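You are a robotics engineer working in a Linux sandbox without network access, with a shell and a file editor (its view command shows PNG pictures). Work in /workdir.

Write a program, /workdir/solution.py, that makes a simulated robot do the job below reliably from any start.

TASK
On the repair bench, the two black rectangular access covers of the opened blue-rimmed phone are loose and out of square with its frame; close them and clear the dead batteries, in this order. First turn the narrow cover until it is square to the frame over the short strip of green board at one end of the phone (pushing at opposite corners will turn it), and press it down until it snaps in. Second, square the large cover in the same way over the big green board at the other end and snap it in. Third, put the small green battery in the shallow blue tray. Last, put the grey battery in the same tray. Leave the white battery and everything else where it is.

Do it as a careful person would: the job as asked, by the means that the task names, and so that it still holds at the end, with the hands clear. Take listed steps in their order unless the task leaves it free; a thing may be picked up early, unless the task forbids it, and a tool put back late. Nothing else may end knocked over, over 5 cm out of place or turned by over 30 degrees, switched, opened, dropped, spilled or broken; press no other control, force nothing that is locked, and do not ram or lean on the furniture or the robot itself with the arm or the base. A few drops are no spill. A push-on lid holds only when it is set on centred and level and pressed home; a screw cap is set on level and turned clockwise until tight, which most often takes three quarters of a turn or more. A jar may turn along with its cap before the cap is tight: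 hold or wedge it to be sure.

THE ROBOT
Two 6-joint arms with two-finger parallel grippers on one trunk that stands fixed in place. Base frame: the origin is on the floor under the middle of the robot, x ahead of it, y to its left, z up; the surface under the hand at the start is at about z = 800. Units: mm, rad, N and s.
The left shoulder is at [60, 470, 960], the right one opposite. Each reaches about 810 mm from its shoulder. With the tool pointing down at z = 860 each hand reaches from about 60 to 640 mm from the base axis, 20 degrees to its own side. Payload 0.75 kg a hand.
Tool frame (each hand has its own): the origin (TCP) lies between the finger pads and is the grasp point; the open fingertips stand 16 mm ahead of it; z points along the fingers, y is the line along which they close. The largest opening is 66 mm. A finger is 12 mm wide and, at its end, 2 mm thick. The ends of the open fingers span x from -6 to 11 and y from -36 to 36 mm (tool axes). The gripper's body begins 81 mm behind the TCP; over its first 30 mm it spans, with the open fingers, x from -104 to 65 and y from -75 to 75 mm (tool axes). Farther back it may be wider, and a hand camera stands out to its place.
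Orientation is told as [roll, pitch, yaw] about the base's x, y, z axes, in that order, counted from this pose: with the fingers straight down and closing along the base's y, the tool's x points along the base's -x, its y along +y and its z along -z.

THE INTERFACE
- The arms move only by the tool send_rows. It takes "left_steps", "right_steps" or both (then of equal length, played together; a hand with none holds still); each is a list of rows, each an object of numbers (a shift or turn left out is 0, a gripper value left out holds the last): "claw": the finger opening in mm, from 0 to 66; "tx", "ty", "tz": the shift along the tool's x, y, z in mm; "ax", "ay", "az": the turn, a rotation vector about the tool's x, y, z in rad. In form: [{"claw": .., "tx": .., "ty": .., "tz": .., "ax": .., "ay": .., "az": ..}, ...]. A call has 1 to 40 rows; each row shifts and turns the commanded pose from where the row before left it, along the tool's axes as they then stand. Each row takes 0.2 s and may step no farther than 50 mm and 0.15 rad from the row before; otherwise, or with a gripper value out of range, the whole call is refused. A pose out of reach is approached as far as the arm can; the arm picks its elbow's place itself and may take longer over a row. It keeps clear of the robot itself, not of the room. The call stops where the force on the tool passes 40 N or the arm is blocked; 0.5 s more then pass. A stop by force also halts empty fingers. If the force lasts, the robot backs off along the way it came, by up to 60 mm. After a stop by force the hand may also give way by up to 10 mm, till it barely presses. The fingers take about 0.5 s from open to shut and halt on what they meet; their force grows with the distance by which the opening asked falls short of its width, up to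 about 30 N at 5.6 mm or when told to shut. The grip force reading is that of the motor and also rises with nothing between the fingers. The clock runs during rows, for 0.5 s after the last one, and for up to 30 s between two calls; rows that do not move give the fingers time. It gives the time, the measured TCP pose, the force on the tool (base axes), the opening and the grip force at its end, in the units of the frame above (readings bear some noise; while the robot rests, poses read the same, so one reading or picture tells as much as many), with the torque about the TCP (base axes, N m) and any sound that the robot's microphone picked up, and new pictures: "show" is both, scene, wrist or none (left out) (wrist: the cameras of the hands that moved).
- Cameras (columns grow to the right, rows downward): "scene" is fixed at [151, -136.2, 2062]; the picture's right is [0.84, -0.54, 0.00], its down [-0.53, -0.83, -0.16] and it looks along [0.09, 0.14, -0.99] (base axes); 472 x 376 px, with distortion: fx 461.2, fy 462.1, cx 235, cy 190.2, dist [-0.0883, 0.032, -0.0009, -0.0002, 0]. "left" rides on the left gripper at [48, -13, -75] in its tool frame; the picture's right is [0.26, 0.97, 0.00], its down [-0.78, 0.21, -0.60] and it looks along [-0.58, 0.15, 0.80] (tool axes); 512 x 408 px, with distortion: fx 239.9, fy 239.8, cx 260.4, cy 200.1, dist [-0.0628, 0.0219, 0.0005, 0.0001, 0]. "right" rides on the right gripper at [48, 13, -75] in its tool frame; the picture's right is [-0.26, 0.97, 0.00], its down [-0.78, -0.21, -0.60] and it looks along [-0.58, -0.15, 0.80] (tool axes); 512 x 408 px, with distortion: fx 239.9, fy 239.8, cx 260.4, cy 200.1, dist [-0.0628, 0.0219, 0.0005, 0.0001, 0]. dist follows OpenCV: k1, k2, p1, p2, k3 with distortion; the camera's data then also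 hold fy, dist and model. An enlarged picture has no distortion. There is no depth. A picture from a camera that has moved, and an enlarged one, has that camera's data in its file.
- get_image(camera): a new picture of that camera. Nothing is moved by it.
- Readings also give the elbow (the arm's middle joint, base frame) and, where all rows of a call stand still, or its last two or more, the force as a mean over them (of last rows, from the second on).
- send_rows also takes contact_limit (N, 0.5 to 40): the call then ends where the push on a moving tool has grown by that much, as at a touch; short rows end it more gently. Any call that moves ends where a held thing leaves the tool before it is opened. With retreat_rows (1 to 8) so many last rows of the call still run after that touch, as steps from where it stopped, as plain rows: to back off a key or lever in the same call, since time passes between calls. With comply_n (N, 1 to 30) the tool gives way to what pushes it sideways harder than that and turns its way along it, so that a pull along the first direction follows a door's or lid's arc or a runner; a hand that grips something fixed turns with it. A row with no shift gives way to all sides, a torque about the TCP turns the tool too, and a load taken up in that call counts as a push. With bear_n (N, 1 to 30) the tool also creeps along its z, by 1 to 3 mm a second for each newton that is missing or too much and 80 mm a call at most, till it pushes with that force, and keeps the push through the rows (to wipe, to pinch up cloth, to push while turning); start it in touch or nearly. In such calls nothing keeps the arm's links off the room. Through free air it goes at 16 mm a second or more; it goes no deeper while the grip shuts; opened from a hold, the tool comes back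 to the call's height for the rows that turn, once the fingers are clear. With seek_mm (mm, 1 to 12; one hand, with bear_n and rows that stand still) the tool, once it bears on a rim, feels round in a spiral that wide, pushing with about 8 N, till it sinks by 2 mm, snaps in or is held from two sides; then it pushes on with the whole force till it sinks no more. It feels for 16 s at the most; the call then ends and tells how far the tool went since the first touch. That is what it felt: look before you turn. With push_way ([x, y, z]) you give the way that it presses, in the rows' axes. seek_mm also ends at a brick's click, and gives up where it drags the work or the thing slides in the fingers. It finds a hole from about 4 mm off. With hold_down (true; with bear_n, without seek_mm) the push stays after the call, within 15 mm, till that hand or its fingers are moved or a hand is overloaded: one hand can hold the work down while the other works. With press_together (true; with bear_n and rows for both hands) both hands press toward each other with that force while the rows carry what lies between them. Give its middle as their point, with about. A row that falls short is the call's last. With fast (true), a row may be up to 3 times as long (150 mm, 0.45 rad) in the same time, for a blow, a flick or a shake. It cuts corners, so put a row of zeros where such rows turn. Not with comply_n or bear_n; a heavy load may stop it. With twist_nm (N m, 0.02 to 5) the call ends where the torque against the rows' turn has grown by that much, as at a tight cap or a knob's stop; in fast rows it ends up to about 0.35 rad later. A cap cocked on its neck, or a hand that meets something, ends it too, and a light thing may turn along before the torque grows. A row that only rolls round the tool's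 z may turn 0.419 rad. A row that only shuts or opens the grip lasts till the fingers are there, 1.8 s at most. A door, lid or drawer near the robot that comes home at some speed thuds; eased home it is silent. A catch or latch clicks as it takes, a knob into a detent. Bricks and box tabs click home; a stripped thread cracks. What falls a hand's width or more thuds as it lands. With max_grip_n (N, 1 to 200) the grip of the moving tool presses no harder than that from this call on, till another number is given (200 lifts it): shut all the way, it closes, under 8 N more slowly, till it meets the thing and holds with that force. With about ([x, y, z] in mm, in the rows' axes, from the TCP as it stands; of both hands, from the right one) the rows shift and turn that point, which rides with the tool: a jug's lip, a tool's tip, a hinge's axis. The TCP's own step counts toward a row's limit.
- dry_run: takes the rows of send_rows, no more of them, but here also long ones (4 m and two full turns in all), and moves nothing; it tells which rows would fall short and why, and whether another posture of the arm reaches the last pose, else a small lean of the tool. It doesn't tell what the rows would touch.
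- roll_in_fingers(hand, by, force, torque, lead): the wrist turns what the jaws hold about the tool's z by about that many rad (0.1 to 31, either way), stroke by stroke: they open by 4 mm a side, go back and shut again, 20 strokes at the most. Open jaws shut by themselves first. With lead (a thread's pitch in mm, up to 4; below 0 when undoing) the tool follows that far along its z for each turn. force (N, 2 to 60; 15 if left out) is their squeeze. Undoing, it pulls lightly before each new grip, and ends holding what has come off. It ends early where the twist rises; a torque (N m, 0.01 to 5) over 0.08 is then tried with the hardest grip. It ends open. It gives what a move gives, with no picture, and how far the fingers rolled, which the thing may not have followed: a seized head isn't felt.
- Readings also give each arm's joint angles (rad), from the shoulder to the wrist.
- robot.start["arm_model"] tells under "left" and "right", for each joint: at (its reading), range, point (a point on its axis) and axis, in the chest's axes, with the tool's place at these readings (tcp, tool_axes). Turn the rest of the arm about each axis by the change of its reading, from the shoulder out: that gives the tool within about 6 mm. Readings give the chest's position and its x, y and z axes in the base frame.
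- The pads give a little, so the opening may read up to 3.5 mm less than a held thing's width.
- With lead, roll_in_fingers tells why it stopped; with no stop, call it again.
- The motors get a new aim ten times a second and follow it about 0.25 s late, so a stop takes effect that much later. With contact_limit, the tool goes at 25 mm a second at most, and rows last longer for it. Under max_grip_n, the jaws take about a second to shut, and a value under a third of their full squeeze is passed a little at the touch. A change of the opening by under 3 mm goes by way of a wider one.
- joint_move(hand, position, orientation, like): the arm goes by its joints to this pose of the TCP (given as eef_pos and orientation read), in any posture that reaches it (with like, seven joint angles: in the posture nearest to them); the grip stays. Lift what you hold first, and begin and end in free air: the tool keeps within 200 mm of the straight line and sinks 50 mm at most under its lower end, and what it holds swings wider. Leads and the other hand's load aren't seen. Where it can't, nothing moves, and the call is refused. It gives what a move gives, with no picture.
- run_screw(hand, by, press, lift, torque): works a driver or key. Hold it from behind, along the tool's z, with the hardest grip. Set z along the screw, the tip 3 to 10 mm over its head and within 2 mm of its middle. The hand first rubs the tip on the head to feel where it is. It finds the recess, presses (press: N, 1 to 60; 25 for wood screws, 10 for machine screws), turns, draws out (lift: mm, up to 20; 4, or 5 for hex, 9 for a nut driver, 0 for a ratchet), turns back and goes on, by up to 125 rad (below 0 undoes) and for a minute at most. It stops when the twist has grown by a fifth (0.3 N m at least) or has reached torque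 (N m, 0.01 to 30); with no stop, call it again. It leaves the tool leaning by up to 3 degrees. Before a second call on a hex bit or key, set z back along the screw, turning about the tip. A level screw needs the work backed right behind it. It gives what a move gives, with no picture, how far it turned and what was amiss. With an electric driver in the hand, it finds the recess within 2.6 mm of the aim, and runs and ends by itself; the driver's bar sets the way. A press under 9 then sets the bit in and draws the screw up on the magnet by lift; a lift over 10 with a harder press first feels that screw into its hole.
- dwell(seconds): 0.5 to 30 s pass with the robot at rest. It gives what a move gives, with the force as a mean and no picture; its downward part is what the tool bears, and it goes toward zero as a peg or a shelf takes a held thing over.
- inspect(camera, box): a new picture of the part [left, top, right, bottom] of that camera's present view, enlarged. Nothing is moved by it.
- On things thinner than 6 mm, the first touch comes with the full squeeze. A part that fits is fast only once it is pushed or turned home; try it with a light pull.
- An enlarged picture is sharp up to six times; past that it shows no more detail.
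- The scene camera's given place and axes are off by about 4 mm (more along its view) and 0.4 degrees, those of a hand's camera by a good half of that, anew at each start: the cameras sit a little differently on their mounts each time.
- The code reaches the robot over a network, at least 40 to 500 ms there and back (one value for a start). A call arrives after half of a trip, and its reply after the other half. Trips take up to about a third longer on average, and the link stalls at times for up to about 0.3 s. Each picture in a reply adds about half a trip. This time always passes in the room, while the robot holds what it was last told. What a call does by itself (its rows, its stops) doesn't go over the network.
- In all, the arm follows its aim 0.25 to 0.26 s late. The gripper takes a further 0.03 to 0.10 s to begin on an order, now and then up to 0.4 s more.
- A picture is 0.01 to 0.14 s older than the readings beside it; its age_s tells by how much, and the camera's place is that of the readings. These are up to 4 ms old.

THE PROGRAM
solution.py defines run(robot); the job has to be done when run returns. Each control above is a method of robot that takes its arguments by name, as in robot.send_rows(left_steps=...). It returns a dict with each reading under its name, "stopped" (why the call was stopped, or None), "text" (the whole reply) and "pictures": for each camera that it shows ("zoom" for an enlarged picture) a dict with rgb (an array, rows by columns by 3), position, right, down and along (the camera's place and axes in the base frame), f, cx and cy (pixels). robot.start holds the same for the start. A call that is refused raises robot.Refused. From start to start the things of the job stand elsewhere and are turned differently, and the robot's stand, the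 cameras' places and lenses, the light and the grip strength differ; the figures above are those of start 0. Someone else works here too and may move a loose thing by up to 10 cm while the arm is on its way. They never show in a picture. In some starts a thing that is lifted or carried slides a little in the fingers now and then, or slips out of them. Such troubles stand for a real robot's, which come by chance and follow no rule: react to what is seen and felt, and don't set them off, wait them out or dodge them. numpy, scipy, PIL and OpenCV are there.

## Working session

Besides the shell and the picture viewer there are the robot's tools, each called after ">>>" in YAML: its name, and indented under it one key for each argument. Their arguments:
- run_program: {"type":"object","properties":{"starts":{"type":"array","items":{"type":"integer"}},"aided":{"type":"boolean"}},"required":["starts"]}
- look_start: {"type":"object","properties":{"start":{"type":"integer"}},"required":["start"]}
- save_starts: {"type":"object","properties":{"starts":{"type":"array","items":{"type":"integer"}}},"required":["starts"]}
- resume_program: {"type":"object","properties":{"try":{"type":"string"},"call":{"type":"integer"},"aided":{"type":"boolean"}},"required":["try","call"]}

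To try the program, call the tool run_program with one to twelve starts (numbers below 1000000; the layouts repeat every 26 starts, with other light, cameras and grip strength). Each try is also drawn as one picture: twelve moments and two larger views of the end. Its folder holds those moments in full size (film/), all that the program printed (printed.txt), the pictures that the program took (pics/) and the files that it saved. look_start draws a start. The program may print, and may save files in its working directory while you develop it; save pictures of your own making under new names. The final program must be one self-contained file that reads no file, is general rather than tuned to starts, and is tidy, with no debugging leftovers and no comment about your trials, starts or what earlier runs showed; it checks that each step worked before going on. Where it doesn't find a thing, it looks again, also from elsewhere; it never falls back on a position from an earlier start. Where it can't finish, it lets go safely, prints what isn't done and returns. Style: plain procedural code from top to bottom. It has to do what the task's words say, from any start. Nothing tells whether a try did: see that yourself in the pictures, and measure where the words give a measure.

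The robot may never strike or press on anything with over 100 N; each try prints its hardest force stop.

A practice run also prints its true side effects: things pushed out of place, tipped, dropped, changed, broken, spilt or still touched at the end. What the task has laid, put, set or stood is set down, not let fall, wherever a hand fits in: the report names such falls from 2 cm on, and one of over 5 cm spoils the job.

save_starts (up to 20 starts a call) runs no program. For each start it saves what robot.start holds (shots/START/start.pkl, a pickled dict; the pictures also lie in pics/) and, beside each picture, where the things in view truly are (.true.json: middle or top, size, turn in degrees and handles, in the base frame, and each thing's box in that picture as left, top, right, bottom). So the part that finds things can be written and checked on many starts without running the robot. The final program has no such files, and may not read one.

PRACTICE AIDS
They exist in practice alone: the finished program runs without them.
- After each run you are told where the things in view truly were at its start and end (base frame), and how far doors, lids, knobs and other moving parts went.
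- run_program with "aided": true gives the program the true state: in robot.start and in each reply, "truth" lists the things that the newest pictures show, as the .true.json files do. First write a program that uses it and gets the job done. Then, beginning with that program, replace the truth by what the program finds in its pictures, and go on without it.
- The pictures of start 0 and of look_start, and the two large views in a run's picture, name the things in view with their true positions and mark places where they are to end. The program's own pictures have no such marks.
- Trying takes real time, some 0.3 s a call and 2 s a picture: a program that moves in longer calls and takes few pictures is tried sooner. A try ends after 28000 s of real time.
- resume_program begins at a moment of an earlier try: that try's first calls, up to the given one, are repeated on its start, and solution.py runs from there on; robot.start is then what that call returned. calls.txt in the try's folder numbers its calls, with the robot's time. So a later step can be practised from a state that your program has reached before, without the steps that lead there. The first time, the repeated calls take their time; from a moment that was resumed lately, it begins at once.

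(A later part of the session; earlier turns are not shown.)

```bash
cd /workdir; cat src/*.py > solution.py; python3 -m py_compile solution.py; (python3 dev/reg2.py 32 new9 base8 > /tmp/reg9.txt 2>&1 &); cat src/10_head.py src/20_motion.py
```

```text
"""Close the phone's two covers, then put the green and the grey battery in the tray.

Things are found by fitting models of their edges to pictures: roughly with the fixed camera, then
exactly with a hand's camera, which also shows how far the soft arm is from where it is read to be.
Each cover is pinched by its edges, turned square, let down into its seat and pressed until it snaps.
Each battery is carried low and set down on the tray's floor. Every step ends with a look at its
result and is begun afresh after a setback.
"""

import itertools
import re

import cv2
import numpy as np
from numpy.linalg import inv as inverse
from scipy.spatial.transform import Rotation

# ---------------------------------------------------------------- geometry (mm, rad)

DOWN = np.diag([-1.0, 1.0, -1.0])  # tool axes with the fingers straight down


def turn(vector):
    return Rotation.from_rotvec(vector).as_matrix()


def turn_of(matrix):
    return Rotation.from_matrix(matrix).as_rotvec()


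def about_z(angle):
    return turn([0.0, 0.0, angle])


def frame(place, axes=np.eye(3)):
    pose = np.eye(4)
    pose[:3, :3], pose[:3, 3] = axes, place
    return pose


def apply(pose, points):
    return np.asarray(points, float) @ pose[:3, :3].T + pose[:3, 3]


def raised(pose, height):
    return frame(pose[:3, 3] + [0, 0, height], pose[:3, :3])


def at_height(pose, z):
    return raised(pose, z - pose[2, 3])


def yaw_of(pose):
    """The turn about z, told by the y axis: for a hand that is the line along which it closes."""
    return np.arctan2(-pose[0, 1], pose[1, 1])


def tilt_of(pose):
    return np.arccos(min(1.0, abs(pose[2, 2])))


def levelled(pose):
    return frame(pose[:3, 3], about_z(yaw_of(pose)))


def wrap(angle):
    return (angle + np.pi) % (2 * np.pi) - np.pi


def pointing_down(place, yaw, lean=0.0):
    """A pose of the fingertips; they lean about the line along which they close."""
    return frame(place, about_z(yaw) @ DOWN @ turn([0.0, lean, 0.0]))


# ---------------------------------------------------------------- arms

JOINTS = [0, 1, 3, 4, 5, 6]
FRICTION = np.array([2.8, 8.3, 7.3, 4.0, 4.4, 5.4]) / 1000  # how far each joint trails its command
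SHOULDER_FRICTION, SHOULDER_SAG = 24.5e-6, 44.5e-6  # and the shoulder more, for each mm of reach
STIFFNESS = np.array([43.0, 265.0, 227.0, 10.0, 37.0, 10.0])  # N m / rad
# The fingertips' frame has the tool's axes and lies midway between the two tip edges.
TIP = frame([3.2, 0.0, 16.2])
WIDE = 66.0  # the largest opening
EASY_REACH, WORK_REACH = 570.0, 585.0  # from shoulder to wrist: in a straighter arm, friction reads as a collision


def forward(arm, angles):
    """Tool pose and Jacobian at these six joint angles."""
    pose, axes, points = frame(arm["chest"]), [], []
    for axis, point, spin in zip(arm["axes"], arm["points"], turn(arm["axes"] * (angles - arm["at"])[:, None])):
        axes.append(pose[:3, :3] @ axis)
        points.append(apply(pose, point))
        pose = pose @ frame(point - spin @ point, spin)
    pose = pose @ arm["tool"]
    axes = np.array(axes)
    return pose, np.hstack([np.cross(axes, pose[:3, 3] - points), axes]).T


def tip_slopes(arm, angles):
    """How far the fingertips go in x, y and z as each joint turns."""
    pose, jacobian = forward(arm, angles)
    return jacobian[:3] + np.cross(jacobian[3:].T, pose[:3, :3] @ arm["tip"][:3, 3]).T


def lead(arm, angles, ways):
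    """How far the command has to be ahead of the joints to turn them these ways (1 or -1)."""
    lever = forward(arm, angles)[1][2, 1]
    return ways * FRICTION + np.eye(6)[1] * (SHOULDER_FRICTION * ways[1] * abs(lever) + SHOULDER_SAG * lever)


def solve(arm, pose, angles):
    """Joint angles near `angles` that put the tool at `pose`, or None."""
    angles = np.array(angles, float)
    for _ in range(20):
        now, jacobian = forward(arm, angles)
        miss = np.r_[pose[:3, 3] - now[:3, 3], turn_of(pose[:3, :3] @ now[:3, :3].T)]
        step = np.linalg.lstsq(jacobian, miss, rcond=None)[0]
        if np.abs(step).max() < 1e-5:
            return angles
        angles += step * min(1.0, 0.4 / np.abs(step).max())
    return None


def leeway(arm, angles):
    """How far the joint that is nearest to its end can still turn."""
    return -np.inf if angles is None else np.min([angles - arm["range"][:, 0], arm["range"][:, 1] - angles])


def bearing(arm, place):
    """Distance and direction of a place from the shoulder, seen from above."""
    way = place[:2] - arm["shoulder"][:2]
    return np.linalg.norm(way), np.arctan2(way[1], way[0])


def stretch(arm, pose):
    """How far the wrist is from the shoulder with the tool at this pose."""
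    return np.linalg.norm(apply(pose, arm["wrist"]) - arm["shoulder"])


def drawn_in(arm, pose, limit):
    """The tool pose moved level toward the shoulder, as far as it takes to keep the stretch under `limit`."""
    way = apply(pose, arm["wrist"]) - arm["shoulder"]
    excess = max(0.0, 1 - np.sqrt(max(limit ** 2 - way[2] ** 2, 1e4)) / np.hypot(way[0], way[1]))
    return frame(pose[:3, 3] - excess * way * [1, 1, 0], pose[:3, :3])


def within_reach(arm, tips):
    """A pose of the fingertips, drawn in if the arm would have to stretch for it."""
    pose = reading_for(arm, tips)
    return frame(tips[:3, 3] + (drawn_in(arm, pose, EASY_REACH) - pose)[:3, 3], tips[:3, :3])


def posture(arm, tips):
    """The joint angles for a pose of the fingertips, or None if they are out of range."""
    pose = reading_for(arm, tips)
    home = frame(arm["chest"]) @ arm["tool"]
    swing = bearing(arm, apply(pose, arm["wrist"]))[1] - bearing(arm, home[:3, 3])[1]
    roll = yaw_of(pose) - yaw_of(home) - swing
    rough = [arm["at"][0] + swing * arm["axes"][0, 2], 0.6, 1.4, 0.0, 1.1, arm["at"][5] + roll * arm["axes"][5, 2]]
    angles = solve(arm, pose, rough)
    if angles is None:
        return None
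    angles[5] = wrap(angles[5])
    return angles if leeway(arm, angles) > 0.15 and angles[4] > 0.3 else None


def take_reading(arm, reply):
    side = arm["side"]
    axes = Rotation.from_euler("xyz", reply[side + "_orientation"]).as_matrix() @ DOWN
    arm["read"] = frame(reply[side + "_eef_pos"], axes)
    rough = np.array(reply[side + "_joint angles"])[JOINTS]
    exact = solve(arm, arm["read"], rough)
    arm["angles"] = rough if exact is None else exact
    arm["width"], arm["load"] = reply[side + "_grip_width"], reply[side + "_contact_force"][2]
    arm["sounds"].extend(re.findall("snap|pop", str(reply.get("heard"))))


def snapped(arm):
    """Whether a cover was heard to snap in, and not to pop out again."""
    return arm["sounds"][-1:] == ["snap"]


def make_arm(robot, side, sounds):
    model, chest = robot.start["arm_model"][side], np.array(robot.start["chest position"])
    axes, points = np.array(model["axis"])[JOINTS], np.array(model["point"])[JOINTS]
    tool = frame(model["tcp"], turn(turn_of(np.array(model["tool_axes"]).T)))
    arm = {
        "robot": robot, "side": side, "chest": chest, "tool": tool, "points": points,
        "axes": axes / np.linalg.norm(axes, axis=1, keepdims=True),
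        "at": np.array(model["at"])[JOINTS], "range": np.array(model["range"])[JOINTS],
        "shoulder": chest + points[1], "wrist": apply(inverse(tool), points[4]),
        "bias": np.zeros(3),  # what has to be added to a command to arrive exactly
        "tip": TIP, "shift": np.zeros(3), "spin": np.eye(3),  # the arm's error, at the wrist
        "seen at": np.full(6, np.inf),  # the joint angles at which that error was last measured
        "stopped": False,
        "sounds": sounds,  # of the covers, during the present step; both arms add to the same list
    }
    take_reading(arm, robot.start)
    arm["command"] = arm["read"]
    sag = turn_of(arm["read"][:3, :3] @ DOWN)
    if np.linalg.norm(sag) < 0.03:  # the hand is told to point straight down, and sags from there about the shoulder
        arm["command"] = frame(arm["read"][:3, 3] - np.cross(sag * [1, 1, 0], arm["read"][:3, 3] - arm["shoulder"]), DOWN)
    arm["aim"] = solve(arm, arm["command"], arm["angles"])
    return arm


def true_pose(arm):
    """Where the fingertips are, by the readings and the arm's error as last seen."""
    wrist = arm["read"] @ frame(arm["wrist"])
    return frame(wrist[:3, 3] + arm["shift"], arm["spin"] @ wrist[:3, :3]) @ frame(-arm["wrist"]) @ arm["tip"]


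def wrist_pose(arm, tips):
    return tips @ inverse(arm["tip"]) @ frame(arm["wrist"])


def reading_for(arm, tips):
    wrist = wrist_pose(arm, tips)
    return frame(wrist[:3, 3] - arm["shift"], arm["spin"].T @ wrist[:3, :3]) @ frame(-arm["wrist"])


def note_error(arm, tips):
    """Work out the arm's error from where the fingertips are seen to be."""
    wrist = wrist_pose(arm, tips)
    arm["shift"] = wrist[:3, 3] - apply(arm["read"], arm["wrist"])
    arm["spin"] = turn(turn_of(wrist[:3, :3] @ arm["read"][:3, :3].T))


def short_steps(arm, path):
    """The path of joint angles, with more of them put in wherever a step is too long for one row."""
    steps = [arm["aim"]]
    for angles in path:
        step = inverse(forward(arm, steps[-1])[0]) @ forward(arm, angles)[0]
        count = int(max(np.linalg.norm(step[:3, 3]) / 45, np.linalg.norm(turn_of(step[:3, :3])) / 0.135)) + 1
        steps.extend(np.linspace(steps[-1], angles, count + 1)[1:])
    return steps[1:]


def send(arm, path, claw=None):
    """Command these joint angles, one row each."""
    path = short_steps(arm, path)
    for first in range(0, len(path), 40):
        rows, command = [], arm["command"]
        for angles in path[first:first + 40]:
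            step = inverse(command) @ forward(arm, angles)[0]
            shift, spin = np.round(step[:3, 3], 1), np.round(turn_of(step[:3, :3]), 3)
            command = command @ frame(shift, turn(spin))
            rows.append(dict(zip(("tx", "ty", "tz", "ax", "ay", "az"), map(float, np.r_[shift, spin]))))
            if claw is not None:
                rows[-1]["claw"] = round(float(np.clip(claw, 0, WIDE)), 1)
        reply = arm["robot"].send_rows(**{arm["side"] + "_steps": rows})
        arm["command"], arm["aim"] = command, angles
        take_reading(arm, reply)
        trouble = reply["stopped"] or "out of reach" in reply["text"] and "fell short of its goal"
        if trouble:
            arm["command"], arm["aim"], arm["stopped"] = arm["read"], arm["angles"], True
            raise RuntimeError(f"the {arm['side']} hand {trouble.split(';')[0]}")


def set_fingers(arm, width):
    send(arm, [arm["aim"]] * 4, width)


def route(arm, angles, goal, speed):
    """Joint angles along a straight line to the tool pose `goal`, turning the way that the wrist allows."""
    here = forward(arm, angles)[0]
    short = wrap(yaw_of(goal) - yaw_of(here))
    limit = max(EASY_REACH, stretch(arm, here), stretch(arm, goal)) + 0.01
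    margin = min(0.02, leeway(arm, angles) - 0.02)
    for yaw in (short, short - 2 * np.pi * np.sign(short)):
        lean = turn_of((about_z(yaw) @ here[:3, :3]).T @ goal[:3, :3])
        shift = goal[:3, 3] - here[:3, 3]
        count = max(np.linalg.norm(shift) / (0.2 * speed), (abs(yaw) + np.linalg.norm(lean)) / min(0.11, 0.002 * speed))
        path = [angles]
        for share in np.linspace(0, 1, int(count) + 2)[1:]:
            axes = about_z(share * yaw) @ here[:3, :3] @ turn(share * lean)
            path.append(solve(arm, drawn_in(arm, frame(here[:3, 3] + share * shift, axes), limit), path[-1]))
            if leeway(arm, path[-1]) < margin:
                break
        else:
            return path[1:]
    raise RuntimeError(f"the {arm['side']} hand cannot reach {goal[:3, 3].round()}")


def move(arm, *goals, speed=40.0, claw=None):
    """Take the fingertips through these poses in straight lines, making up for the joints' friction."""
    angles, lag = arm["angles"], arm["aim"] - arm["angles"]
    path, travel = [], np.zeros(6)
    for goal in goals:
        for ahead in route(arm, angles, reading_for(arm, goal), speed):
            travel = np.where((ahead - angles) * travel > 0, travel, 0) + ahead - angles
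            new_lag = np.where(np.abs(travel) > 0.001, lead(arm, ahead, np.sign(travel)), lag)
            if np.abs(new_lag - lag).max() > 0.012:
                path.append(angles + lag + 0.8 * (new_lag - lag))
            angles, lag = ahead, new_lag
            path.append(angles + lag)
    send(arm, path, claw)


def rise_to(arm, z, speed):
    """Lift the fingertips at least to about this height."""
    for extra in (0, 2, 5):
        now = true_pose(arm)
        if now[2, 3] < z - 2.5:
            move(arm, at_height(now, z + extra), speed=speed)


def descent(arm, goal, bias):
    """Joint commands that draw back from `goal` and then come down on it with every joint turning."""
    angles = solve(arm, reading_for(arm, goal), arm["angles"])
    if leeway(arm, angles) < 0.05:
        raise RuntimeError(f"the {arm['side']} hand cannot reach {goal[:3, 3].round()}")
    slopes, swing = tip_slopes(arm, angles), np.array([0.012, 0.0, 0.008, 0.0, 0.0, 0.025])
    swing[[1, 3, 4]] = np.linalg.solve(slopes[:, [1, 3, 4]], [0, 0, -9.0] - slopes @ swing)
    end = angles + np.linalg.solve(forward(arm, angles)[1], np.r_[bias, 0, 0, 0])
    back = end - swing + lead(arm, angles, -np.sign(swing))
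    down = [end + lead(arm, angles, np.sign(swing)) - swing * share for share in (1, 0.8, 0.6, 0.4, 0.2, 0)]
    return [(arm["aim"] + back) / 2, back, back] + down


def arrive(arm, goal, sideways, height, tries=6):
    """Come down on `goal`, again and again until the readings are this close. Returns the miss.

    The joints stick and slip, so a small correction is no better than a new approach.
    """
    bias = arm["bias"]
    for _ in range(tries):
        send(arm, descent(arm, goal, bias))
        now = true_pose(arm)
        miss = now[:3, 3] - goal[:3, 3]
        twist = turn_of(now[:3, :3] @ goal[:3, :3].T)
        borne = arm["load"] > 12 and miss[2] > 0  # the fingers rest on something, and pushing won't take them lower
        bias = np.clip(bias - (0.3 * miss + 0.5 * (miss - np.clip(miss, -1.5, 1.5))) * [1, 1, not borne], -6, 6)
        if abs(miss[2]) < 2:  # the robot's command creeps round from call to call: keep track of it
            arm["command"] = frame(arm["command"][:3, 3], turn(0.3 * twist) @ arm["command"][:3, :3])
        if np.hypot(*miss[:2]) < sideways and abs(miss[2]) < height * (1 + borne / 2) and abs(twist[2]) < sideways / 50:
            break
    if abs(miss[2]) < 1.5:
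        arm["bias"] = bias
    return miss


def recover_command(arm):
    """A stop leaves the robot's command unknown: work it out from where an approach in free air ends."""
    bias = arm["bias"]
    for _ in range(2):
        goal = arm["angles"]
        arrive(arm, true_pose(arm), 0.0, 0.0, tries=1)
        arm["bias"], arm["aim"] = bias, arm["aim"] + arm["angles"] - goal
        arm["command"] = forward(arm, arm["aim"])[0]
    arm["stopped"] = False


def press(arm, goal, force):
    """Press down at `goal` with about this force (N) and lift off, in one call: sounds between calls aren't reported."""
    path = descent(arm, goal, arm["bias"])
    push = -force * tip_slopes(arm, path[-1])[2] / 1000 / STIFFNESS
    shares = [0.25, 0.5, 0.75] + [1] * 8 + [0.5, 0]
    send(arm, path + [path[-1] + push * share for share in shares] + [(path[-1] + path[1]) / 2, path[1]])
```

```bash
cd /workdir; cat src/30_camera.py src/35_edges.py src/40_things.py src/45_fit.py
```

```text
# ---------------------------------------------------------------- pictures


def camera_pose(picture):
    axes = np.array([picture["right"], picture["down"], picture["along"]], float).T
    return frame(picture["position"], turn(turn_of(axes)))


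def project(picture, points):
    """Pixels of points given in the camera's own frame."""
    ray = points[..., :2] / np.maximum(points[..., 2:], 1.0)
    x, y = ray[..., 0], ray[..., 1]
    if picture.get("dist") is not None:
        k1, k2, p1, p2, k3 = picture["dist"]
        r = np.minimum(x * x + y * y, 3.0)
        gain = 1 + r * (k1 + r * (k2 + r * k3))
        x, y = (x * gain + 2 * p1 * x * y + p2 * (r + 2 * x * x),
                y * gain + 2 * p2 * x * y + p1 * (r + 2 * y * y))
    return np.stack([picture["f"] * x + picture["cx"], picture.get("fy", picture["f"]) * y + picture["cy"]], -1)


def sample(image, pixels):
    """The image's values at a two-dimensional array of pixels."""
    pixels = np.clip(pixels, -1e4, 1e4).astype(np.float32)
    return cv2.remap(image, pixels[..., 0], pixels[..., 1], cv2.INTER_LINEAR, borderMode=cv2.BORDER_REPLICATE)


def plain_view(picture):
    """A view is a picture with its camera's pose, the point about which that may be turned, and a mask."""
    return {"picture": picture, "pose": camera_pose(picture), "pivot": MIDDLE[:3, 3],
            "hidden": np.zeros(picture["rgb"].shape[:2], np.uint8)}


def hiding(view, bodies):
    """The view with all masked that lies behind these sets of points."""
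    mask = np.zeros_like(view["hidden"])
    for points in bodies:
        pixels = np.clip(project(view["picture"], apply(inverse(view["pose"]), points)), -3000, 3000)
        cv2.fillConvexPoly(mask, cv2.convexHull(np.round(pixels).astype(np.int32)), 255)
    return dict(view, hidden=view["hidden"] | cv2.dilate(mask, np.ones((5, 5), np.uint8)))


def in_view(view, points):
    """Which of a two-dimensional array of points (camera frame) can be seen."""
    pixels = project(view["picture"], points)
    inside = np.all((pixels > 3) & (pixels < np.array(view["hidden"].shape[::-1]) - 4), axis=-1)
    return inside & (points[..., 2] > 20) & (sample(view["hidden"], pixels) == 0)


# ---------------------------------------------------------------- edge models
# A model is a table of edge points: x, y, z, the edge's direction (3 columns; the brighter side is on
# its right in a picture), the height of the wall under it and the radius to which that is rounded off.


def outline(x, y, z, length, width, radius, wall=0.0, bulge=0.0, bright=False, pitch=1.5):
    """Edge points of a rounded rectangle; `bright` if it is lighter than what is around it."""
    rows = []
    halves = np.array([length, width]) / 2
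    for k in range(4):
        normal, along = about_z(k * np.pi / 2)[:2, 0], about_z(k * np.pi / 2)[:2, 1]
        out, span = halves[k % 2], halves[1 - k % 2] - radius
        count = int(2 * span / pitch)
        for s in ((np.arange(count) + 0.5) / max(count, 1) * 2 - 1) * span:
            rows.append(np.r_[normal * out + along * s, normal])
        count = int(radius * np.pi / 2 / pitch + 0.5)
        for a in (np.arange(count) + 0.5) / max(count, 1) * np.pi / 2:
            ray = normal * np.cos(a) + along * np.sin(a)
            rows.append(np.r_[normal * (out - radius) + along * span + ray * radius, ray])
    rows = np.array(rows)
    ones = np.ones((len(rows), 1))
    way = rows[:, [3, 2]] * ([1, -1] if bright else [-1, 1])
    return np.hstack([rows[:, :2] + [x, y], z * ones, way, 0 * ones, wall * ones, bulge * ones])


def stroke(points, pitch=1.5):
    """Edge points along a line through `points`."""
    rows = []
    for start, end in zip(points[:-1], points[1:]):
        way = np.subtract(end, start)
        length = np.linalg.norm(way)
        for s in np.arange(pitch, length - pitch / 2, pitch):
            rows.append(np.r_[start + way * s / length, way / length, 0.0, 0.0])
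    return np.array(rows)


def shades(picture, thing):
    """Two grey pictures: one that shows a thing's outline with the shadows taken out, and one for the marks on it."""
    red, green, blue = cv2.split(cv2.GaussianBlur(picture["rgb"].astype(np.float32), (0, 0), 0.7))
    if thing["name"] == "phone":
        return 20 + (70 + 0.3 * red) * np.clip(0.9 - 1.3 * np.log((blue + 8) / (red + 8)), 0, 1), red
    bluish = np.clip(np.log((blue + 8) / (np.maximum(red, green) + 8)) / 0.35 - 0.2, 0, 1)
    if thing["name"] == "tray":
        return 40 + (65 + 0.3 * green) * (1 - bluish), red
    return blue + (220 - blue) * bluish if thing["base"] == "tray" else red, red


def edge_points(picture, seen, model):
    """Points (camera frame), pixels and pixel normals of a model whose pose in the camera is `seen`."""
    outward = model[:, [4, 3, 5]] * [1, -1, 0]
    sight = model[:, :3] - inverse(seen)[:3, 3]
    slant = np.arctan2(np.sum(sight * outward, axis=1), -sight[:, 2])
    points = model[:, :3] + outward * (model[:, 7] * (np.cos(slant) - 1))[:, None]
    points[:, 2] += model[:, 7] * np.sin(slant) - model[:, 6] * (slant < 0)
    points = apply(seen, points)
    pixels = project(picture, points)
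    way = project(picture, points + 0.1 * model[:, 3:6] @ seen[:3, :3].T) - pixels
    return points, pixels, way[:, ::-1] * [-1, 1] / np.maximum(np.linalg.norm(way, axis=1, keepdims=True), 1e-9)


def edge_offsets(image, pixels, normals, reach):
    """For each pixel, how far along its normal the nearest clear edge lies, and how clear it is (0 to 1)."""
    steps = np.arange(-np.ceil(reach) - 1.5, np.ceil(reach) + 1.6, 0.5)
    line = pixels[:, None] + steps[None, :, None] * normals[:, None]
    side = normals[:, None, ::-1] * [1, -1]
    profile = sum(sample(image, line + s * side) for s in (-1.2, 0.0, 1.2)) / 3
    slope = profile[:, 4:] - profile[:, :-4]
    steps = steps[2:-2]
    contrast = slope / (profile[:, 4:] + profile[:, :-4] + 40)
    peak = (slope[:, 1:-1] >= slope[:, :-2]) & (slope[:, 1:-1] > slope[:, 2:])
    score = peak * np.clip(contrast[:, 1:-1], 0, 0.25) * np.exp(-0.5 * (steps[1:-1] / reach) ** 2)
    row, best = np.arange(len(pixels)), score.argmax(axis=1) + 1
    before, top, after = (slope[row, best + k] for k in (-1, 0, 1))
    offset = steps[best] + 0.25 * np.clip((after - before) / np.maximum(2 * top - before - after, 1e-6), -1, 1)
    return offset, np.clip((contrast[row, best] - 0.025) / 0.06, 0, 1) * (score[row, best - 1] > 0)


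# ---------------------------------------------------------------- the things of the job (mm)

BENCH = 800.0
MIDDLE = frame([400.0, 40.0, BENCH])  # of the part of the bench that the hands reach

# One finger, with y counted outward from its face: its outline as the camera sees it, and two hulls.
FINGER_EDGES = [[(-18.3, 3.7, -36.8), (-4.75, 0, 0), (4.75, 0, 0)], [(4.75, 2.77, 0), (11.0, 17.0, -31.8)]]
FINGER_HULLS = [
    [(-5, 0, 0), (5, 0, 0), (5, 3, 0), (-30, 5, -66), (16, 0, -56), (16, 28, -56), (-30, 40, -66)],
    [(16, 0, -56), (16, 28, -56), (24, 0, -62), (24, 34, -62), (24, 0, -80), (24, 60, -80), (-30, 5, -75), (-30, 60, -75)],
]

# Colours, as the logarithms of green over red and of blue over red.
GREY, GREEN, BLUE, YELLOW, ORANGE = (0, -0.08), (0.22, 0), (0.35, 0.74), (-0.16, -0.65), (-0.32, -0.55)


def eye(x, y, z, radius=1.7):
    return outline(x, y, z, 2 * radius, 2 * radius, radius, bright=True, pitch=min(1.5, 0.75 * radius))


def plate(x, y, z, length, width):
    return outline(x, y, z, length, width, 0, bright=True)


def patch(x, y, z, length, width, colour):
    xs, ys = np.meshgrid(np.linspace(-0.5, 0.5, 7) * length + x, np.linspace(-0.5, 0.5, 7) * width + y)
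    return np.stack([xs, ys, np.full_like(xs, z)], -1), colour


def make_thing(name, size, edges, patches=(), **more):
    """A thing's frame has its origin in the middle of its underside."""
    return {"name": name, "size": np.array(size), "model": np.vstack(edges), "patches": patches, "grip": 0.0,
            "floor": [0, 0, size[2]], "base": None, "pose": None, "hand": None, "slid": np.zeros(3), **more}


def make_battery(name, width, length, colour, **more):
    edges = [outline(0, 0, 4.4, width, length, 1.5, wall=4.0), plate(0.197 * width, -0.308 * length, 4.6, 0.4 * width, 0.158 * length)]
    patches = [patch(0, 0, 4.6, 0.8 * width, 0.6 * length, colour), patch(0, 0.445 * length, 4.6, 0.8 * width, 2, YELLOW)]
    return make_thing(name, (width, length, 4.6), edges, patches, base="tray", bed=3.7, **more)


def make_things():
    rim = outline(0, 0, 4.6, 74, 157, 9, wall=1.4, bulge=2.4, pitch=2.0)
    buttons = (rim[:, 0] > 36) & ((np.abs(rim[:, 1] - 6) < 5.5) | (np.abs(rim[:, 1] - 32.5) < 12))
    rim[buttons, 0] += 0.4
    phone = make_thing(
        "phone", (74, 157, 7),
        [rim, stroke([(29.35, -52, 5.65), (29.35, 17, 5.65)], 3.0),
         eye(-7.4, -23.95, 2.7, 1.1), eye(13.3, -29.0, 2.7, 0.95), eye(-24.75, 6.05, 2.7, 0.95), eye(-2.45, -37.6, 2.7, 0.95)],
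        [patch(0, -5, 2.7, 40, 60, GREY), patch(31.5, -18, 5.6, 2, 56, ORANGE)], floor=[0, -5, 2.7])
    narrow = make_thing(
        "narrow cover", (69, 20.6, 3.7),
        [plate(3.0, 2.97, 4.0, 31.5, 6.55), plate(-21.0, 6.5, 4.05, 8.65, 3.15), plate(12.3, -5.4, 3.9, 8.05, 1.8),
         eye(-28.0, -3, 3.8), eye(28.0, -3, 3.8)],
        base="phone", bed=3.6, seat=frame([0, -66.0, 3.6]), presses=0)
    large = make_thing(
        "large cover", (69, 58, 3.7),
        [plate(17.0, 7.85, 3.8, 15.55, 29.55), plate(-19.5, -7.15, 3.6, 13.3, 20.35), plate(16.9, -14.15, 3.8, 8.65, 3.1),
         eye(-0.05, -1.05, 3.95, 4.6), eye(-0.05, -11.15, 3.95, 4.6), eye(-28.9, 20.95, 3.4), eye(28.9, -25.3, 3.4)],
        base="phone", bed=3.6, seat=frame([0, 47.2, 3.6]), presses=0)
    green = make_battery("green battery", 44, 60, GREEN, slots=[(38.5, 1), (38.5, -1)])
    grey = make_battery("grey battery", 61, 73, GREY, slots=[(23.5, 0), (23.5, 2), (22, 1), (22, -1)], grip=np.pi / 2)
    tray = make_thing(
        "tray", (115, 135, 13), [outline(0, 0, 12.5, 115, 135, 7, wall=10, bulge=0.5, pitch=2.5)],
        [(outline(0, 0, 8, 103, 123, 7)[None, :, :3], BLUE)], floor=[0, 0, 3.7])
    return {"phone": phone, "narrow": narrow, "large": large, "green": green, "grey": grey, "tray": tray}


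def corners(thing, pose, inset=0.0):
    """The corners of a thing's box at this pose."""
    size = thing["size"] - [2 * inset, 2 * inset, 0]
    return apply(pose, np.array([(x, y, z) for x in (-0.5, 0.5) for y in (-0.5, 0.5) for z in (0, 1)]) * size)


def both_fingers(points, width):
    points = np.array(points, float) + [0, width / 2, 0]
    return points * [1, -1, 1], points[::-1]


# ---------------------------------------------------------------- finding things in a view

# Doubts: how far a pose may be off, as three shifts (mm) and three turns (degrees) in base axes.
FIXED = [0.001] * 6
LEVEL = [10, 10, 0.01, 0.01, 0.01, 6]
LOOSE = [5, 5, 4, 6, 6, 6]
HAND_CAMERA = np.array([0.01, 0.01, 5, 3, 3, 0.01])
SCENE_CAMERA = [0.01, 0.01, 5, 0.2, 0.2, 0.01]
# Sweeps: how far off an edge is looked for, round by round (pixels).
NARROW_SWEEP = (3.5, 3, 2.5, 2, 1.5, 1.5)
SWEEP = (7, 5, 4, 3, 2, 2, 1.5)
WIDE_SWEEP = (12, 9) + SWEEP
GLARE = 0.25  # how far bright areas may spread over their edges (pixels)
HALF_TURN = frame([0, 0, 0], about_z(np.pi))


def nudged(pose, change, pivot):
    """`pose` turned about `pivot` and shifted, both in base axes."""
    spin = turn(change[3:])
    return frame(spin @ (pose[:3, 3] - pivot) + pivot + change[:3], spin @ pose[:3, :3])


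def colour_error(view, thing, seen):
    """How far the colours of a thing's patches are from the right ones; a hidden patch counts as middling."""
    errors = []
    for points, colour in thing["patches"]:
        points = apply(seen, points)
        rgb = np.log(sample(view["picture"]["rgb"], project(view["picture"], points))[in_view(view, points)] + 5.0)
        tints = np.outer(np.linspace(0.8, 2, 7), colour)
        errors.append(np.linalg.norm(np.median(rgb[:, 1:] - rgb[:, :1], axis=0) - tints, axis=1).min() if len(rgb) > 12 else 0.25)
    return max(errors, default=0.0)


def fit(view, thing, guess, doubt, camera_doubt, reaches):
    """Adjust a thing's pose, and the camera's, until its model lies on edges at most `reaches` pixels away.

    Tells the share of the model that is "shown", and the share of that which the picture bears out ("match").
    """
    picture = view["picture"]
    images, walled = shades(picture, thing), thing["model"][:, 6] > 0
    doubts = np.r_[camera_doubt[:3], np.radians(camera_doubt[3:]), doubt[:3], np.radians(doubt[3:]), GLARE]
    camera, pose, change = view["pose"], guess, np.zeros(13)
    for reach in reaches:
        points, pixels, normals = edge_points(picture, inverse(camera) @ pose, thing["model"])
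        visible = in_view(view, points[None])[0]
        offset, clear = np.where(walled, *(edge_offsets(image, pixels + change[12] * normals, normals, reach) for image in images))
        pull = np.stack([np.sum((project(picture, points + axis / 100) - pixels) * normals, 1) * 100 for axis in camera[:3, :3]], 1)
        points = apply(camera, points)
        slope = np.column_stack([-pull, np.cross(pull, points - view["pivot"]),
                                 pull, np.cross(points - guess[:3, 3], pull), np.ones(len(pull))])
        step = np.zeros(13)
        for scale in (reach, reach / 2, reach / 3, reach / 3):
            robust = slope.T * clear * visible / reach ** 2 / (1 + ((offset - slope @ step) / scale) ** 2) ** 2
            step = np.linalg.solve(robust @ slope + np.diag(doubts ** -2), robust @ offset - change / doubts ** 2)
        change += step
        camera, pose = nudged(view["pose"], change[:6], view["pivot"]), nudged(guess, change[6:12], guess[:3, 3])
    match = np.sum(visible & (clear > 0.3) & (np.abs(offset) < 0.7 * reach)) / max(visible.sum(), 12)
    return {"camera": camera, "pose": pose, "shown": visible.mean(), "match": match,
            "colour": colour_error(view, thing, inverse(camera) @ pose)}


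def merit(result):
    return result["match"] + 0.5 * result["shown"] - 0.5 * max(0.0, result["colour"] - 0.25)


def search(view, thing, guess, radius, degrees, cell, count=1):
    """The likeliest poses of a thing in the plane of `guess`, at most this far from it, best first."""
    picture, model = view["picture"], thing["model"]
    model = model[::max(1, len(model) // 90)]
    inner, edge = int(radius / cell), int(np.hypot(model[:, 0], model[:, 1]).max() / cell) + 2
    ticks = np.arange(-inner - edge, inner + edge + 1) * cell
    grid = np.stack(np.broadcast_arrays(ticks[None, :], ticks[:, None], np.median(model[:, 2])), -1)
    points = apply(inverse(view["pose"]) @ guess, grid)
    plan = cv2.GaussianBlur(np.log(sample(shades(picture, thing)[0], project(picture, points)) + 20), (0, 0), 0.6)
    along_y, along_x = np.gradient(plan)
    strength, known = np.hypot(along_x, along_y), in_view(view, points)
    maps = []
    for angle in np.arange(24) * np.pi / 12:
        agree = (along_x * np.cos(angle) + along_y * np.sin(angle)) / (strength + 1e-6)
        score = np.clip(agree * 5 - 4, 0, 1) * np.clip(strength / 0.07, 0, 1)
        score = cv2.GaussianBlur(cv2.dilate(score.astype(np.float32), np.ones((2, 2), np.uint8)), (0, 0), 0.8)
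        maps.append(np.where(known, score, 0.3).astype(np.float32))
    side, steps = 2 * inner + 1, int(np.radians(degrees) * edge / 1.5)
    yaws = np.arange(-steps, steps + 1) * 1.5 / edge
    scores = np.zeros((len(yaws), side, side), np.float32)
    for total, yaw in zip(scores, yaws):
        cells = np.ceil(model[:, :2] @ about_z(yaw)[:2, :2].T / cell).astype(int) + edge
        ways = np.round((np.arctan2(-model[:, 3], model[:, 4]) + yaw) * 12 / np.pi).astype(int) % 24
        for (column, row), way in zip(cells, ways):
            total += maps[way][row:row + side, column:column + side]
    best, best_yaw, poses = scores.max(axis=0), scores.argmax(axis=0), []
    while len(poses) < count and best.max() > 0:
        row, column = np.unravel_index(best.argmax(), best.shape)
        poses.append(guess @ frame([(column - inner) * cell, (row - inner) * cell, 0], about_z(yaws[best_yaw[row, column]])))
        cv2.circle(best, (int(column), int(row)), 8, -1, -1)
    return poses
```

```bash
cd /workdir; cat src/50_look.py
```

```text
def credible(result):
    """The less of a thing is shown, the better that part has to match."""
    return result["match"] > max(0.62, 0.92 - 0.6 * result["shown"]) and result["shown"] > 0.14 and result["colour"] < 0.55


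def best_fit(view, thing, guesses, doubt, camera_doubt, reaches):
    results = [fit(view, thing, guess, doubt, camera_doubt, reaches) for guess in guesses]
    return max(filter(credible, results), key=merit, default=None)


def sure(result, match):
    return result is not None and result["match"] > match


def telling(result):
    """Whether a fit is good and full enough to tell the camera's height and tilt by itself."""
    return sure(result, 0.88) and result["shown"] > 0.4


def better(near, far, margin=0.1):
    """A fit near the expected place gives way only to a clearly better one elsewhere."""
    return far if far and (not near or merit(far) > merit(near) + margin) else near


def both_ways(guesses):
    return guesses + [guess @ HALF_TURN for guess in guesses]


def find_anywhere(view, thing, middle, radius, camera_doubt, reaches):
    """The best fit of a thing that lies on the bench within `radius` of `middle`, or None."""
    guesses = search(view, thing, at_height(levelled(middle), BENCH), radius, 90, 2.0, 5)
    return best_fit(view, thing, both_ways(guesses), LEVEL, camera_doubt, reaches)


def find_level(view, thing, camera_doubt):
    """The fit of a thing on the bench, near its last place or farther off; it also corrects the camera's pose."""
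    last = at_height(levelled(thing["pose"]), BENCH)
    found = best_fit(view, thing, [last], LEVEL, camera_doubt, WIDE_SWEEP)
    if not sure(found, 0.93):
        found = better(found, best_fit(view, thing, [last], LEVEL, camera_doubt, NARROW_SWEEP), 0.03)
        found = better(found, best_fit(view, thing, search(view, thing, last, 22, 12, 1.5, 3), LEVEL, camera_doubt, SWEEP), 0.03)
    for up in (-5, 5):
        if not telling(found):
            other = dict(view, pose=raised(view["pose"], up), pivot=view["pivot"] + [0, 0, up])
            free = best_fit(other, thing, search(other, thing, last, 22, 12, 1.5, 2), LEVEL, HAND_CAMERA, SWEEP)
            found = better(found, free if telling(free) or not found and sure(free, 0.75) else None, 0.03)
    if not sure(found, 0.8):
        far = find_anywhere(view, thing, last, 130, camera_doubt, WIDE_SWEEP)
        found = better(found, far if sure(far, 0.8 if thing["base"] else 0.88) and far["shown"] > 0.55 else None)
    return found


def lying_flat(thing, pose, base):
    """The pose of a thing if it lay flat at that place: inside its base, on the base's rim or on the bench."""
    within, half = inverse(base["pose"]) @ pose, base["size"][:2] / 2
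    if np.all(np.abs(corners(thing, within, 2)[:, :2]) < half - 1):
        return at_height(levelled(pose), BENCH + thing["bed"])
    return at_height(levelled(pose), BENCH + base["size"][2] * np.all(np.abs(within[:2, 3]) < half))


def find_leaning(view, thing, near):
    """The fit of a thing that leans on something, in any direction, close to the pose `near`."""
    level = at_height(levelled(near), BENCH + 7)
    leanings = [level @ frame([0, 0, 0], turn(0.2 * about_z(way)[:, 0])) for way in np.arange(8) * np.pi / 4]
    guesses = [guess for pose in [near, *leanings] for guess in search(view, thing, pose, 20, 15, 1.0)]
    found = best_fit(view, thing, guesses, LOOSE, FIXED, SWEEP)
    return found if sure(found, 0.72) and tilt_of(found["pose"]) > 0.08 else None


def find_loose(view, thing, base):
    """The fit of a thing that is held, or that lies in or on its base in any way."""
    found = None
    if thing["pose"] is not None:
        guesses = [guess for up in (0, -3.5, 3.5) for guess in search(view, thing, raised(thing["pose"], up), 8, 10, 0.8)]
        found = best_fit(view, thing, guesses, LOOSE, FIXED, NARROW_SWEEP)
    if not thing["hand"] and not sure(found, 0.8):
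        guesses = [guess for up in (2, 7) for guess in search(view, thing, raised(base["pose"], up), 120, 180, 1.3, 3)]
        found = better(found, best_fit(view, thing, both_ways(guesses), LOOSE, FIXED, SWEEP))
    if not thing["hand"] and not sure(found, 0.8) and (found or thing)["pose"] is not None:
        found = better(found, find_leaning(view, thing, (found or thing)["pose"]))
    if not found:
        return None
    # Height and tilt are hard to see: unless the picture clearly differs, they are taken as expected.
    expected = thing["pose"] if thing["hand"] else lying_flat(thing, found["pose"], base)
    off = inverse(expected) @ found["pose"]
    if abs(off[2, 3] - 0.5) < 3 and tilt_of(off) < 0.08:
        return better(best_fit(view, thing, [expected @ at_height(levelled(off), 0)], LEVEL, FIXED, NARROW_SWEEP), found, 0.18)
    return found


# ---------------------------------------------------------------- looking

LOOK_HEIGHT = 60.0  # of the fingertips over the bench


def measure_tips(arm, picture):
    """Find the open fingertips in a hand camera's picture: this fixes where they are for that camera."""
    edges = [stroke(finger, 1.0) for edge in FINGER_EDGES for finger in both_fingers(edge, arm["width"])]
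    fingers, view = make_thing("fingers", (0, 0, 0), edges), plain_view(picture)
    guesses = [arm["read"] @ TIP @ frame(shift) for shift in np.vstack([np.zeros(3), 3 * np.eye(3), -3 * np.eye(3)])]
    best = best_fit(view, fingers, guesses, [4, 4, 4, 0.1, 0.1, 0.1], FIXED, WIDE_SWEEP)
    if best:
        arm["tip"] = inverse(arm["read"]) @ best["pose"]


def hand_picture(arm):
    return arm["robot"].get_image(camera=arm["side"])["pictures"][arm["side"]]


def hand_view(arm):
    tips, view = true_pose(arm), plain_view(hand_picture(arm))
    view.update(pose=tips @ inverse(arm["read"] @ arm["tip"]) @ view["pose"], pivot=tips[:3, 3])
    return hiding(view, [apply(tips, finger) for hull in FINGER_HULLS for finger in both_fingers(hull, arm["width"])])


def scene_view(robot):
    """An enlarged picture of the bench within the hands' reach."""
    camera = robot.start["pictures"]["scene"]
    area = apply(MIDDLE, [(x, y, 0) for x in (-230, 230) for y in (-340, 360)])
    pixels = project(camera, apply(inverse(camera_pose(camera)), area))
    box = np.r_[np.maximum(pixels.min(axis=0), 0), np.minimum(pixels.max(axis=0), camera["rgb"].shape[1::-1])]
    return plain_view(robot.inspect(camera="scene", box=[int(value) for value in box])["pictures"]["zoom"])


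def is_over(thing, base, margin=0.0):
    return np.all(np.abs(apply(inverse(base["pose"]), thing["pose"][:3, 3])[:2]) < base["size"][:2] / 2 + margin)


def rides_on(thing, base):
    """Whether a thing has to be looked for together with its base: unless it lies flat on the bench, it has."""
    if thing["hand"] or thing["pose"] is None:
        return True
    return is_over(thing, base, 45.0 if thing["pose"][2, 3] > BENCH + 1 else 0.0)


def apart(view, things, thing):
    """The view for finding a thing: a battery's outline can't be told against another one in the tray."""
    others = [other for other in things.values() if other is not thing and other["base"] == thing["base"] == "tray"]
    return hiding(view, [corners(other, other["pose"], 2.0) for other in others
                         if other["pose"] is not None and is_over(other, things["tray"])])


def see(arm, things, thing):
    """Measure a thing from where the hand is, with the phone or tray that it is on or over. False if it isn't seen.

    What lies on the bench gives the camera's true height and tilt, and so the arm's error,
    which changes only as the arm's posture does.
    """
    view = hand_view(arm)
    base = things[thing["base"]] if thing["base"] and rides_on(thing, things[thing["base"]]) else thing
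    riders = [other for other in things.values() if other["base"] == base["name"] and rides_on(other, base)]
    if thing["hand"]:
        thing["pose"] = true_pose(arm) @ thing["in hand"]
    known = [rider for rider in riders if rider["pose"] is not None]
    doubt = HAND_CAMERA * min(1.0, 0.1 + 0.5 * np.abs(arm["angles"] - arm["seen at"])[:5].max())
    found = find_level(hiding(view, [corners(rider, rider["pose"], 0.0 if rider["hand"] else 1.5) for rider in known]), base, doubt)
    if thing["base"] and not thing["hand"] and thing["pose"] is not None and not sure(found, 0.85 * (base is thing)):
        leaning = find_leaning(apart(view, things, thing), thing, thing["pose"])
        if better(found, leaning) is not found:
            thing["pose"] = leaning["pose"]
            return True
    if not found:
        return False
    if telling(found):
        arm["seen at"] = arm["angles"]
    tips = found["camera"] @ inverse(view["pose"]) @ true_pose(arm)
    note_error(arm, tips)
    for rider in known:
        rider["pose"] = tips @ rider["in hand"] if rider["hand"] else found["pose"] @ inverse(base["pose"]) @ rider["pose"]
    base["pose"], view["pose"] = found["pose"], found["camera"]
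    for rider in riders:
        if rider is thing or rider["pose"] is None:
            found = find_loose(apart(view, things, rider), rider, base)
            if found:
                rider["pose"] = found["pose"]
            elif rider is thing:
                return False
    if thing["hand"]:
        thing["in hand"] = inverse(tips) @ thing["pose"]
    return True


def must_see(arm, things, thing):
    if not see(arm, things, thing):
        raise RuntimeError(f"lost sight of the {thing['name']}")


def withdraw(arm, height=LOOK_HEIGHT):
    """Lift the hand to this height over the bench, at first straight up, and only then open it."""
    now = true_pose(arm)
    if now[2, 3] < BENCH + 25:
        move(arm, raised(now, 18))
    if now[2, 3] < BENCH + height - 15:
        move(arm, within_reach(arm, at_height(now, BENCH + height)), speed=120, claw=WIDE)


def park(arm):
    """Take the hand out of the way and out of the fixed camera's view of the bench."""
    place = np.array([340.0, np.copysign(420.0, arm["shoulder"][1]), BENCH + 220])
    if np.linalg.norm(true_pose(arm)[:3, 3] - place) > 40:
        withdraw(arm)
        move(arm, pointing_down(place, 0.0), speed=200, claw=WIDE)


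def clear_way(arms, arm):
    for other in arms:
        if other is not arm:
            park(other)


def survey(arms, things, arm=None):
    """Look over the whole bench with the fixed camera, or with this arm's."""
    clear_way(arms, arm)
    if arm:
        withdraw(arm)
        move(arm, pointing_down([380.0, np.copysign(110.0, arm["shoulder"][1]), BENCH + 230], 0.0), speed=200, claw=WIDE)
    view = hand_view(arm) if arm else scene_view(arms[0]["robot"])
    for key in ("phone", "tray", "green", "grey"):
        found = find_anywhere(view, things[key], MIDDLE, 380, HAND_CAMERA if arm else SCENE_CAMERA, SWEEP if arm else NARROW_SWEEP)
        if found and (not arm or sure(found, 0.75) and found["colour"] < 0.3):
            things[key]["pose"] = found["pose"]
    things["narrow"]["pose"] = things["large"]["pose"] = None


def hover(arms, pose, height):
    """Bring the nearer hand over this pose, square to it; returns its arm."""
    arm = min(arms, key=lambda arm: bearing(arm, pose[:3, 3])[0])
    clear_way(arms, arm)
    outward = bearing(arm, pose[:3, 3])[1]
    yaw = outward + wrap(2 * (yaw_of(pose) - outward)) / 2
    withdraw(arm)
    move(arm, within_reach(arm, pointing_down(np.r_[pose[:2, 3], BENCH + height], yaw)), speed=160, claw=WIDE)
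    return arm


def look_over(arms, things, thing):
    """Find a thing from above; if it isn't where it was, or its base is unknown, search with each camera in turn."""
    base = things.get(thing["base"], thing)
    for round_, looker in enumerate([None, None, *arms]):
        if round_ > 0:
            survey(arms, things, looker)
        if base["pose"] is not None:
            for height in (LOOK_HEIGHT, 130.0, 200.0):
                if see(hover(arms, (base if thing["pose"] is None else thing)["pose"], height), things, thing):
                    return
    raise RuntimeError(f"cannot find the {(base if base['pose'] is None else thing)['name']}")
```

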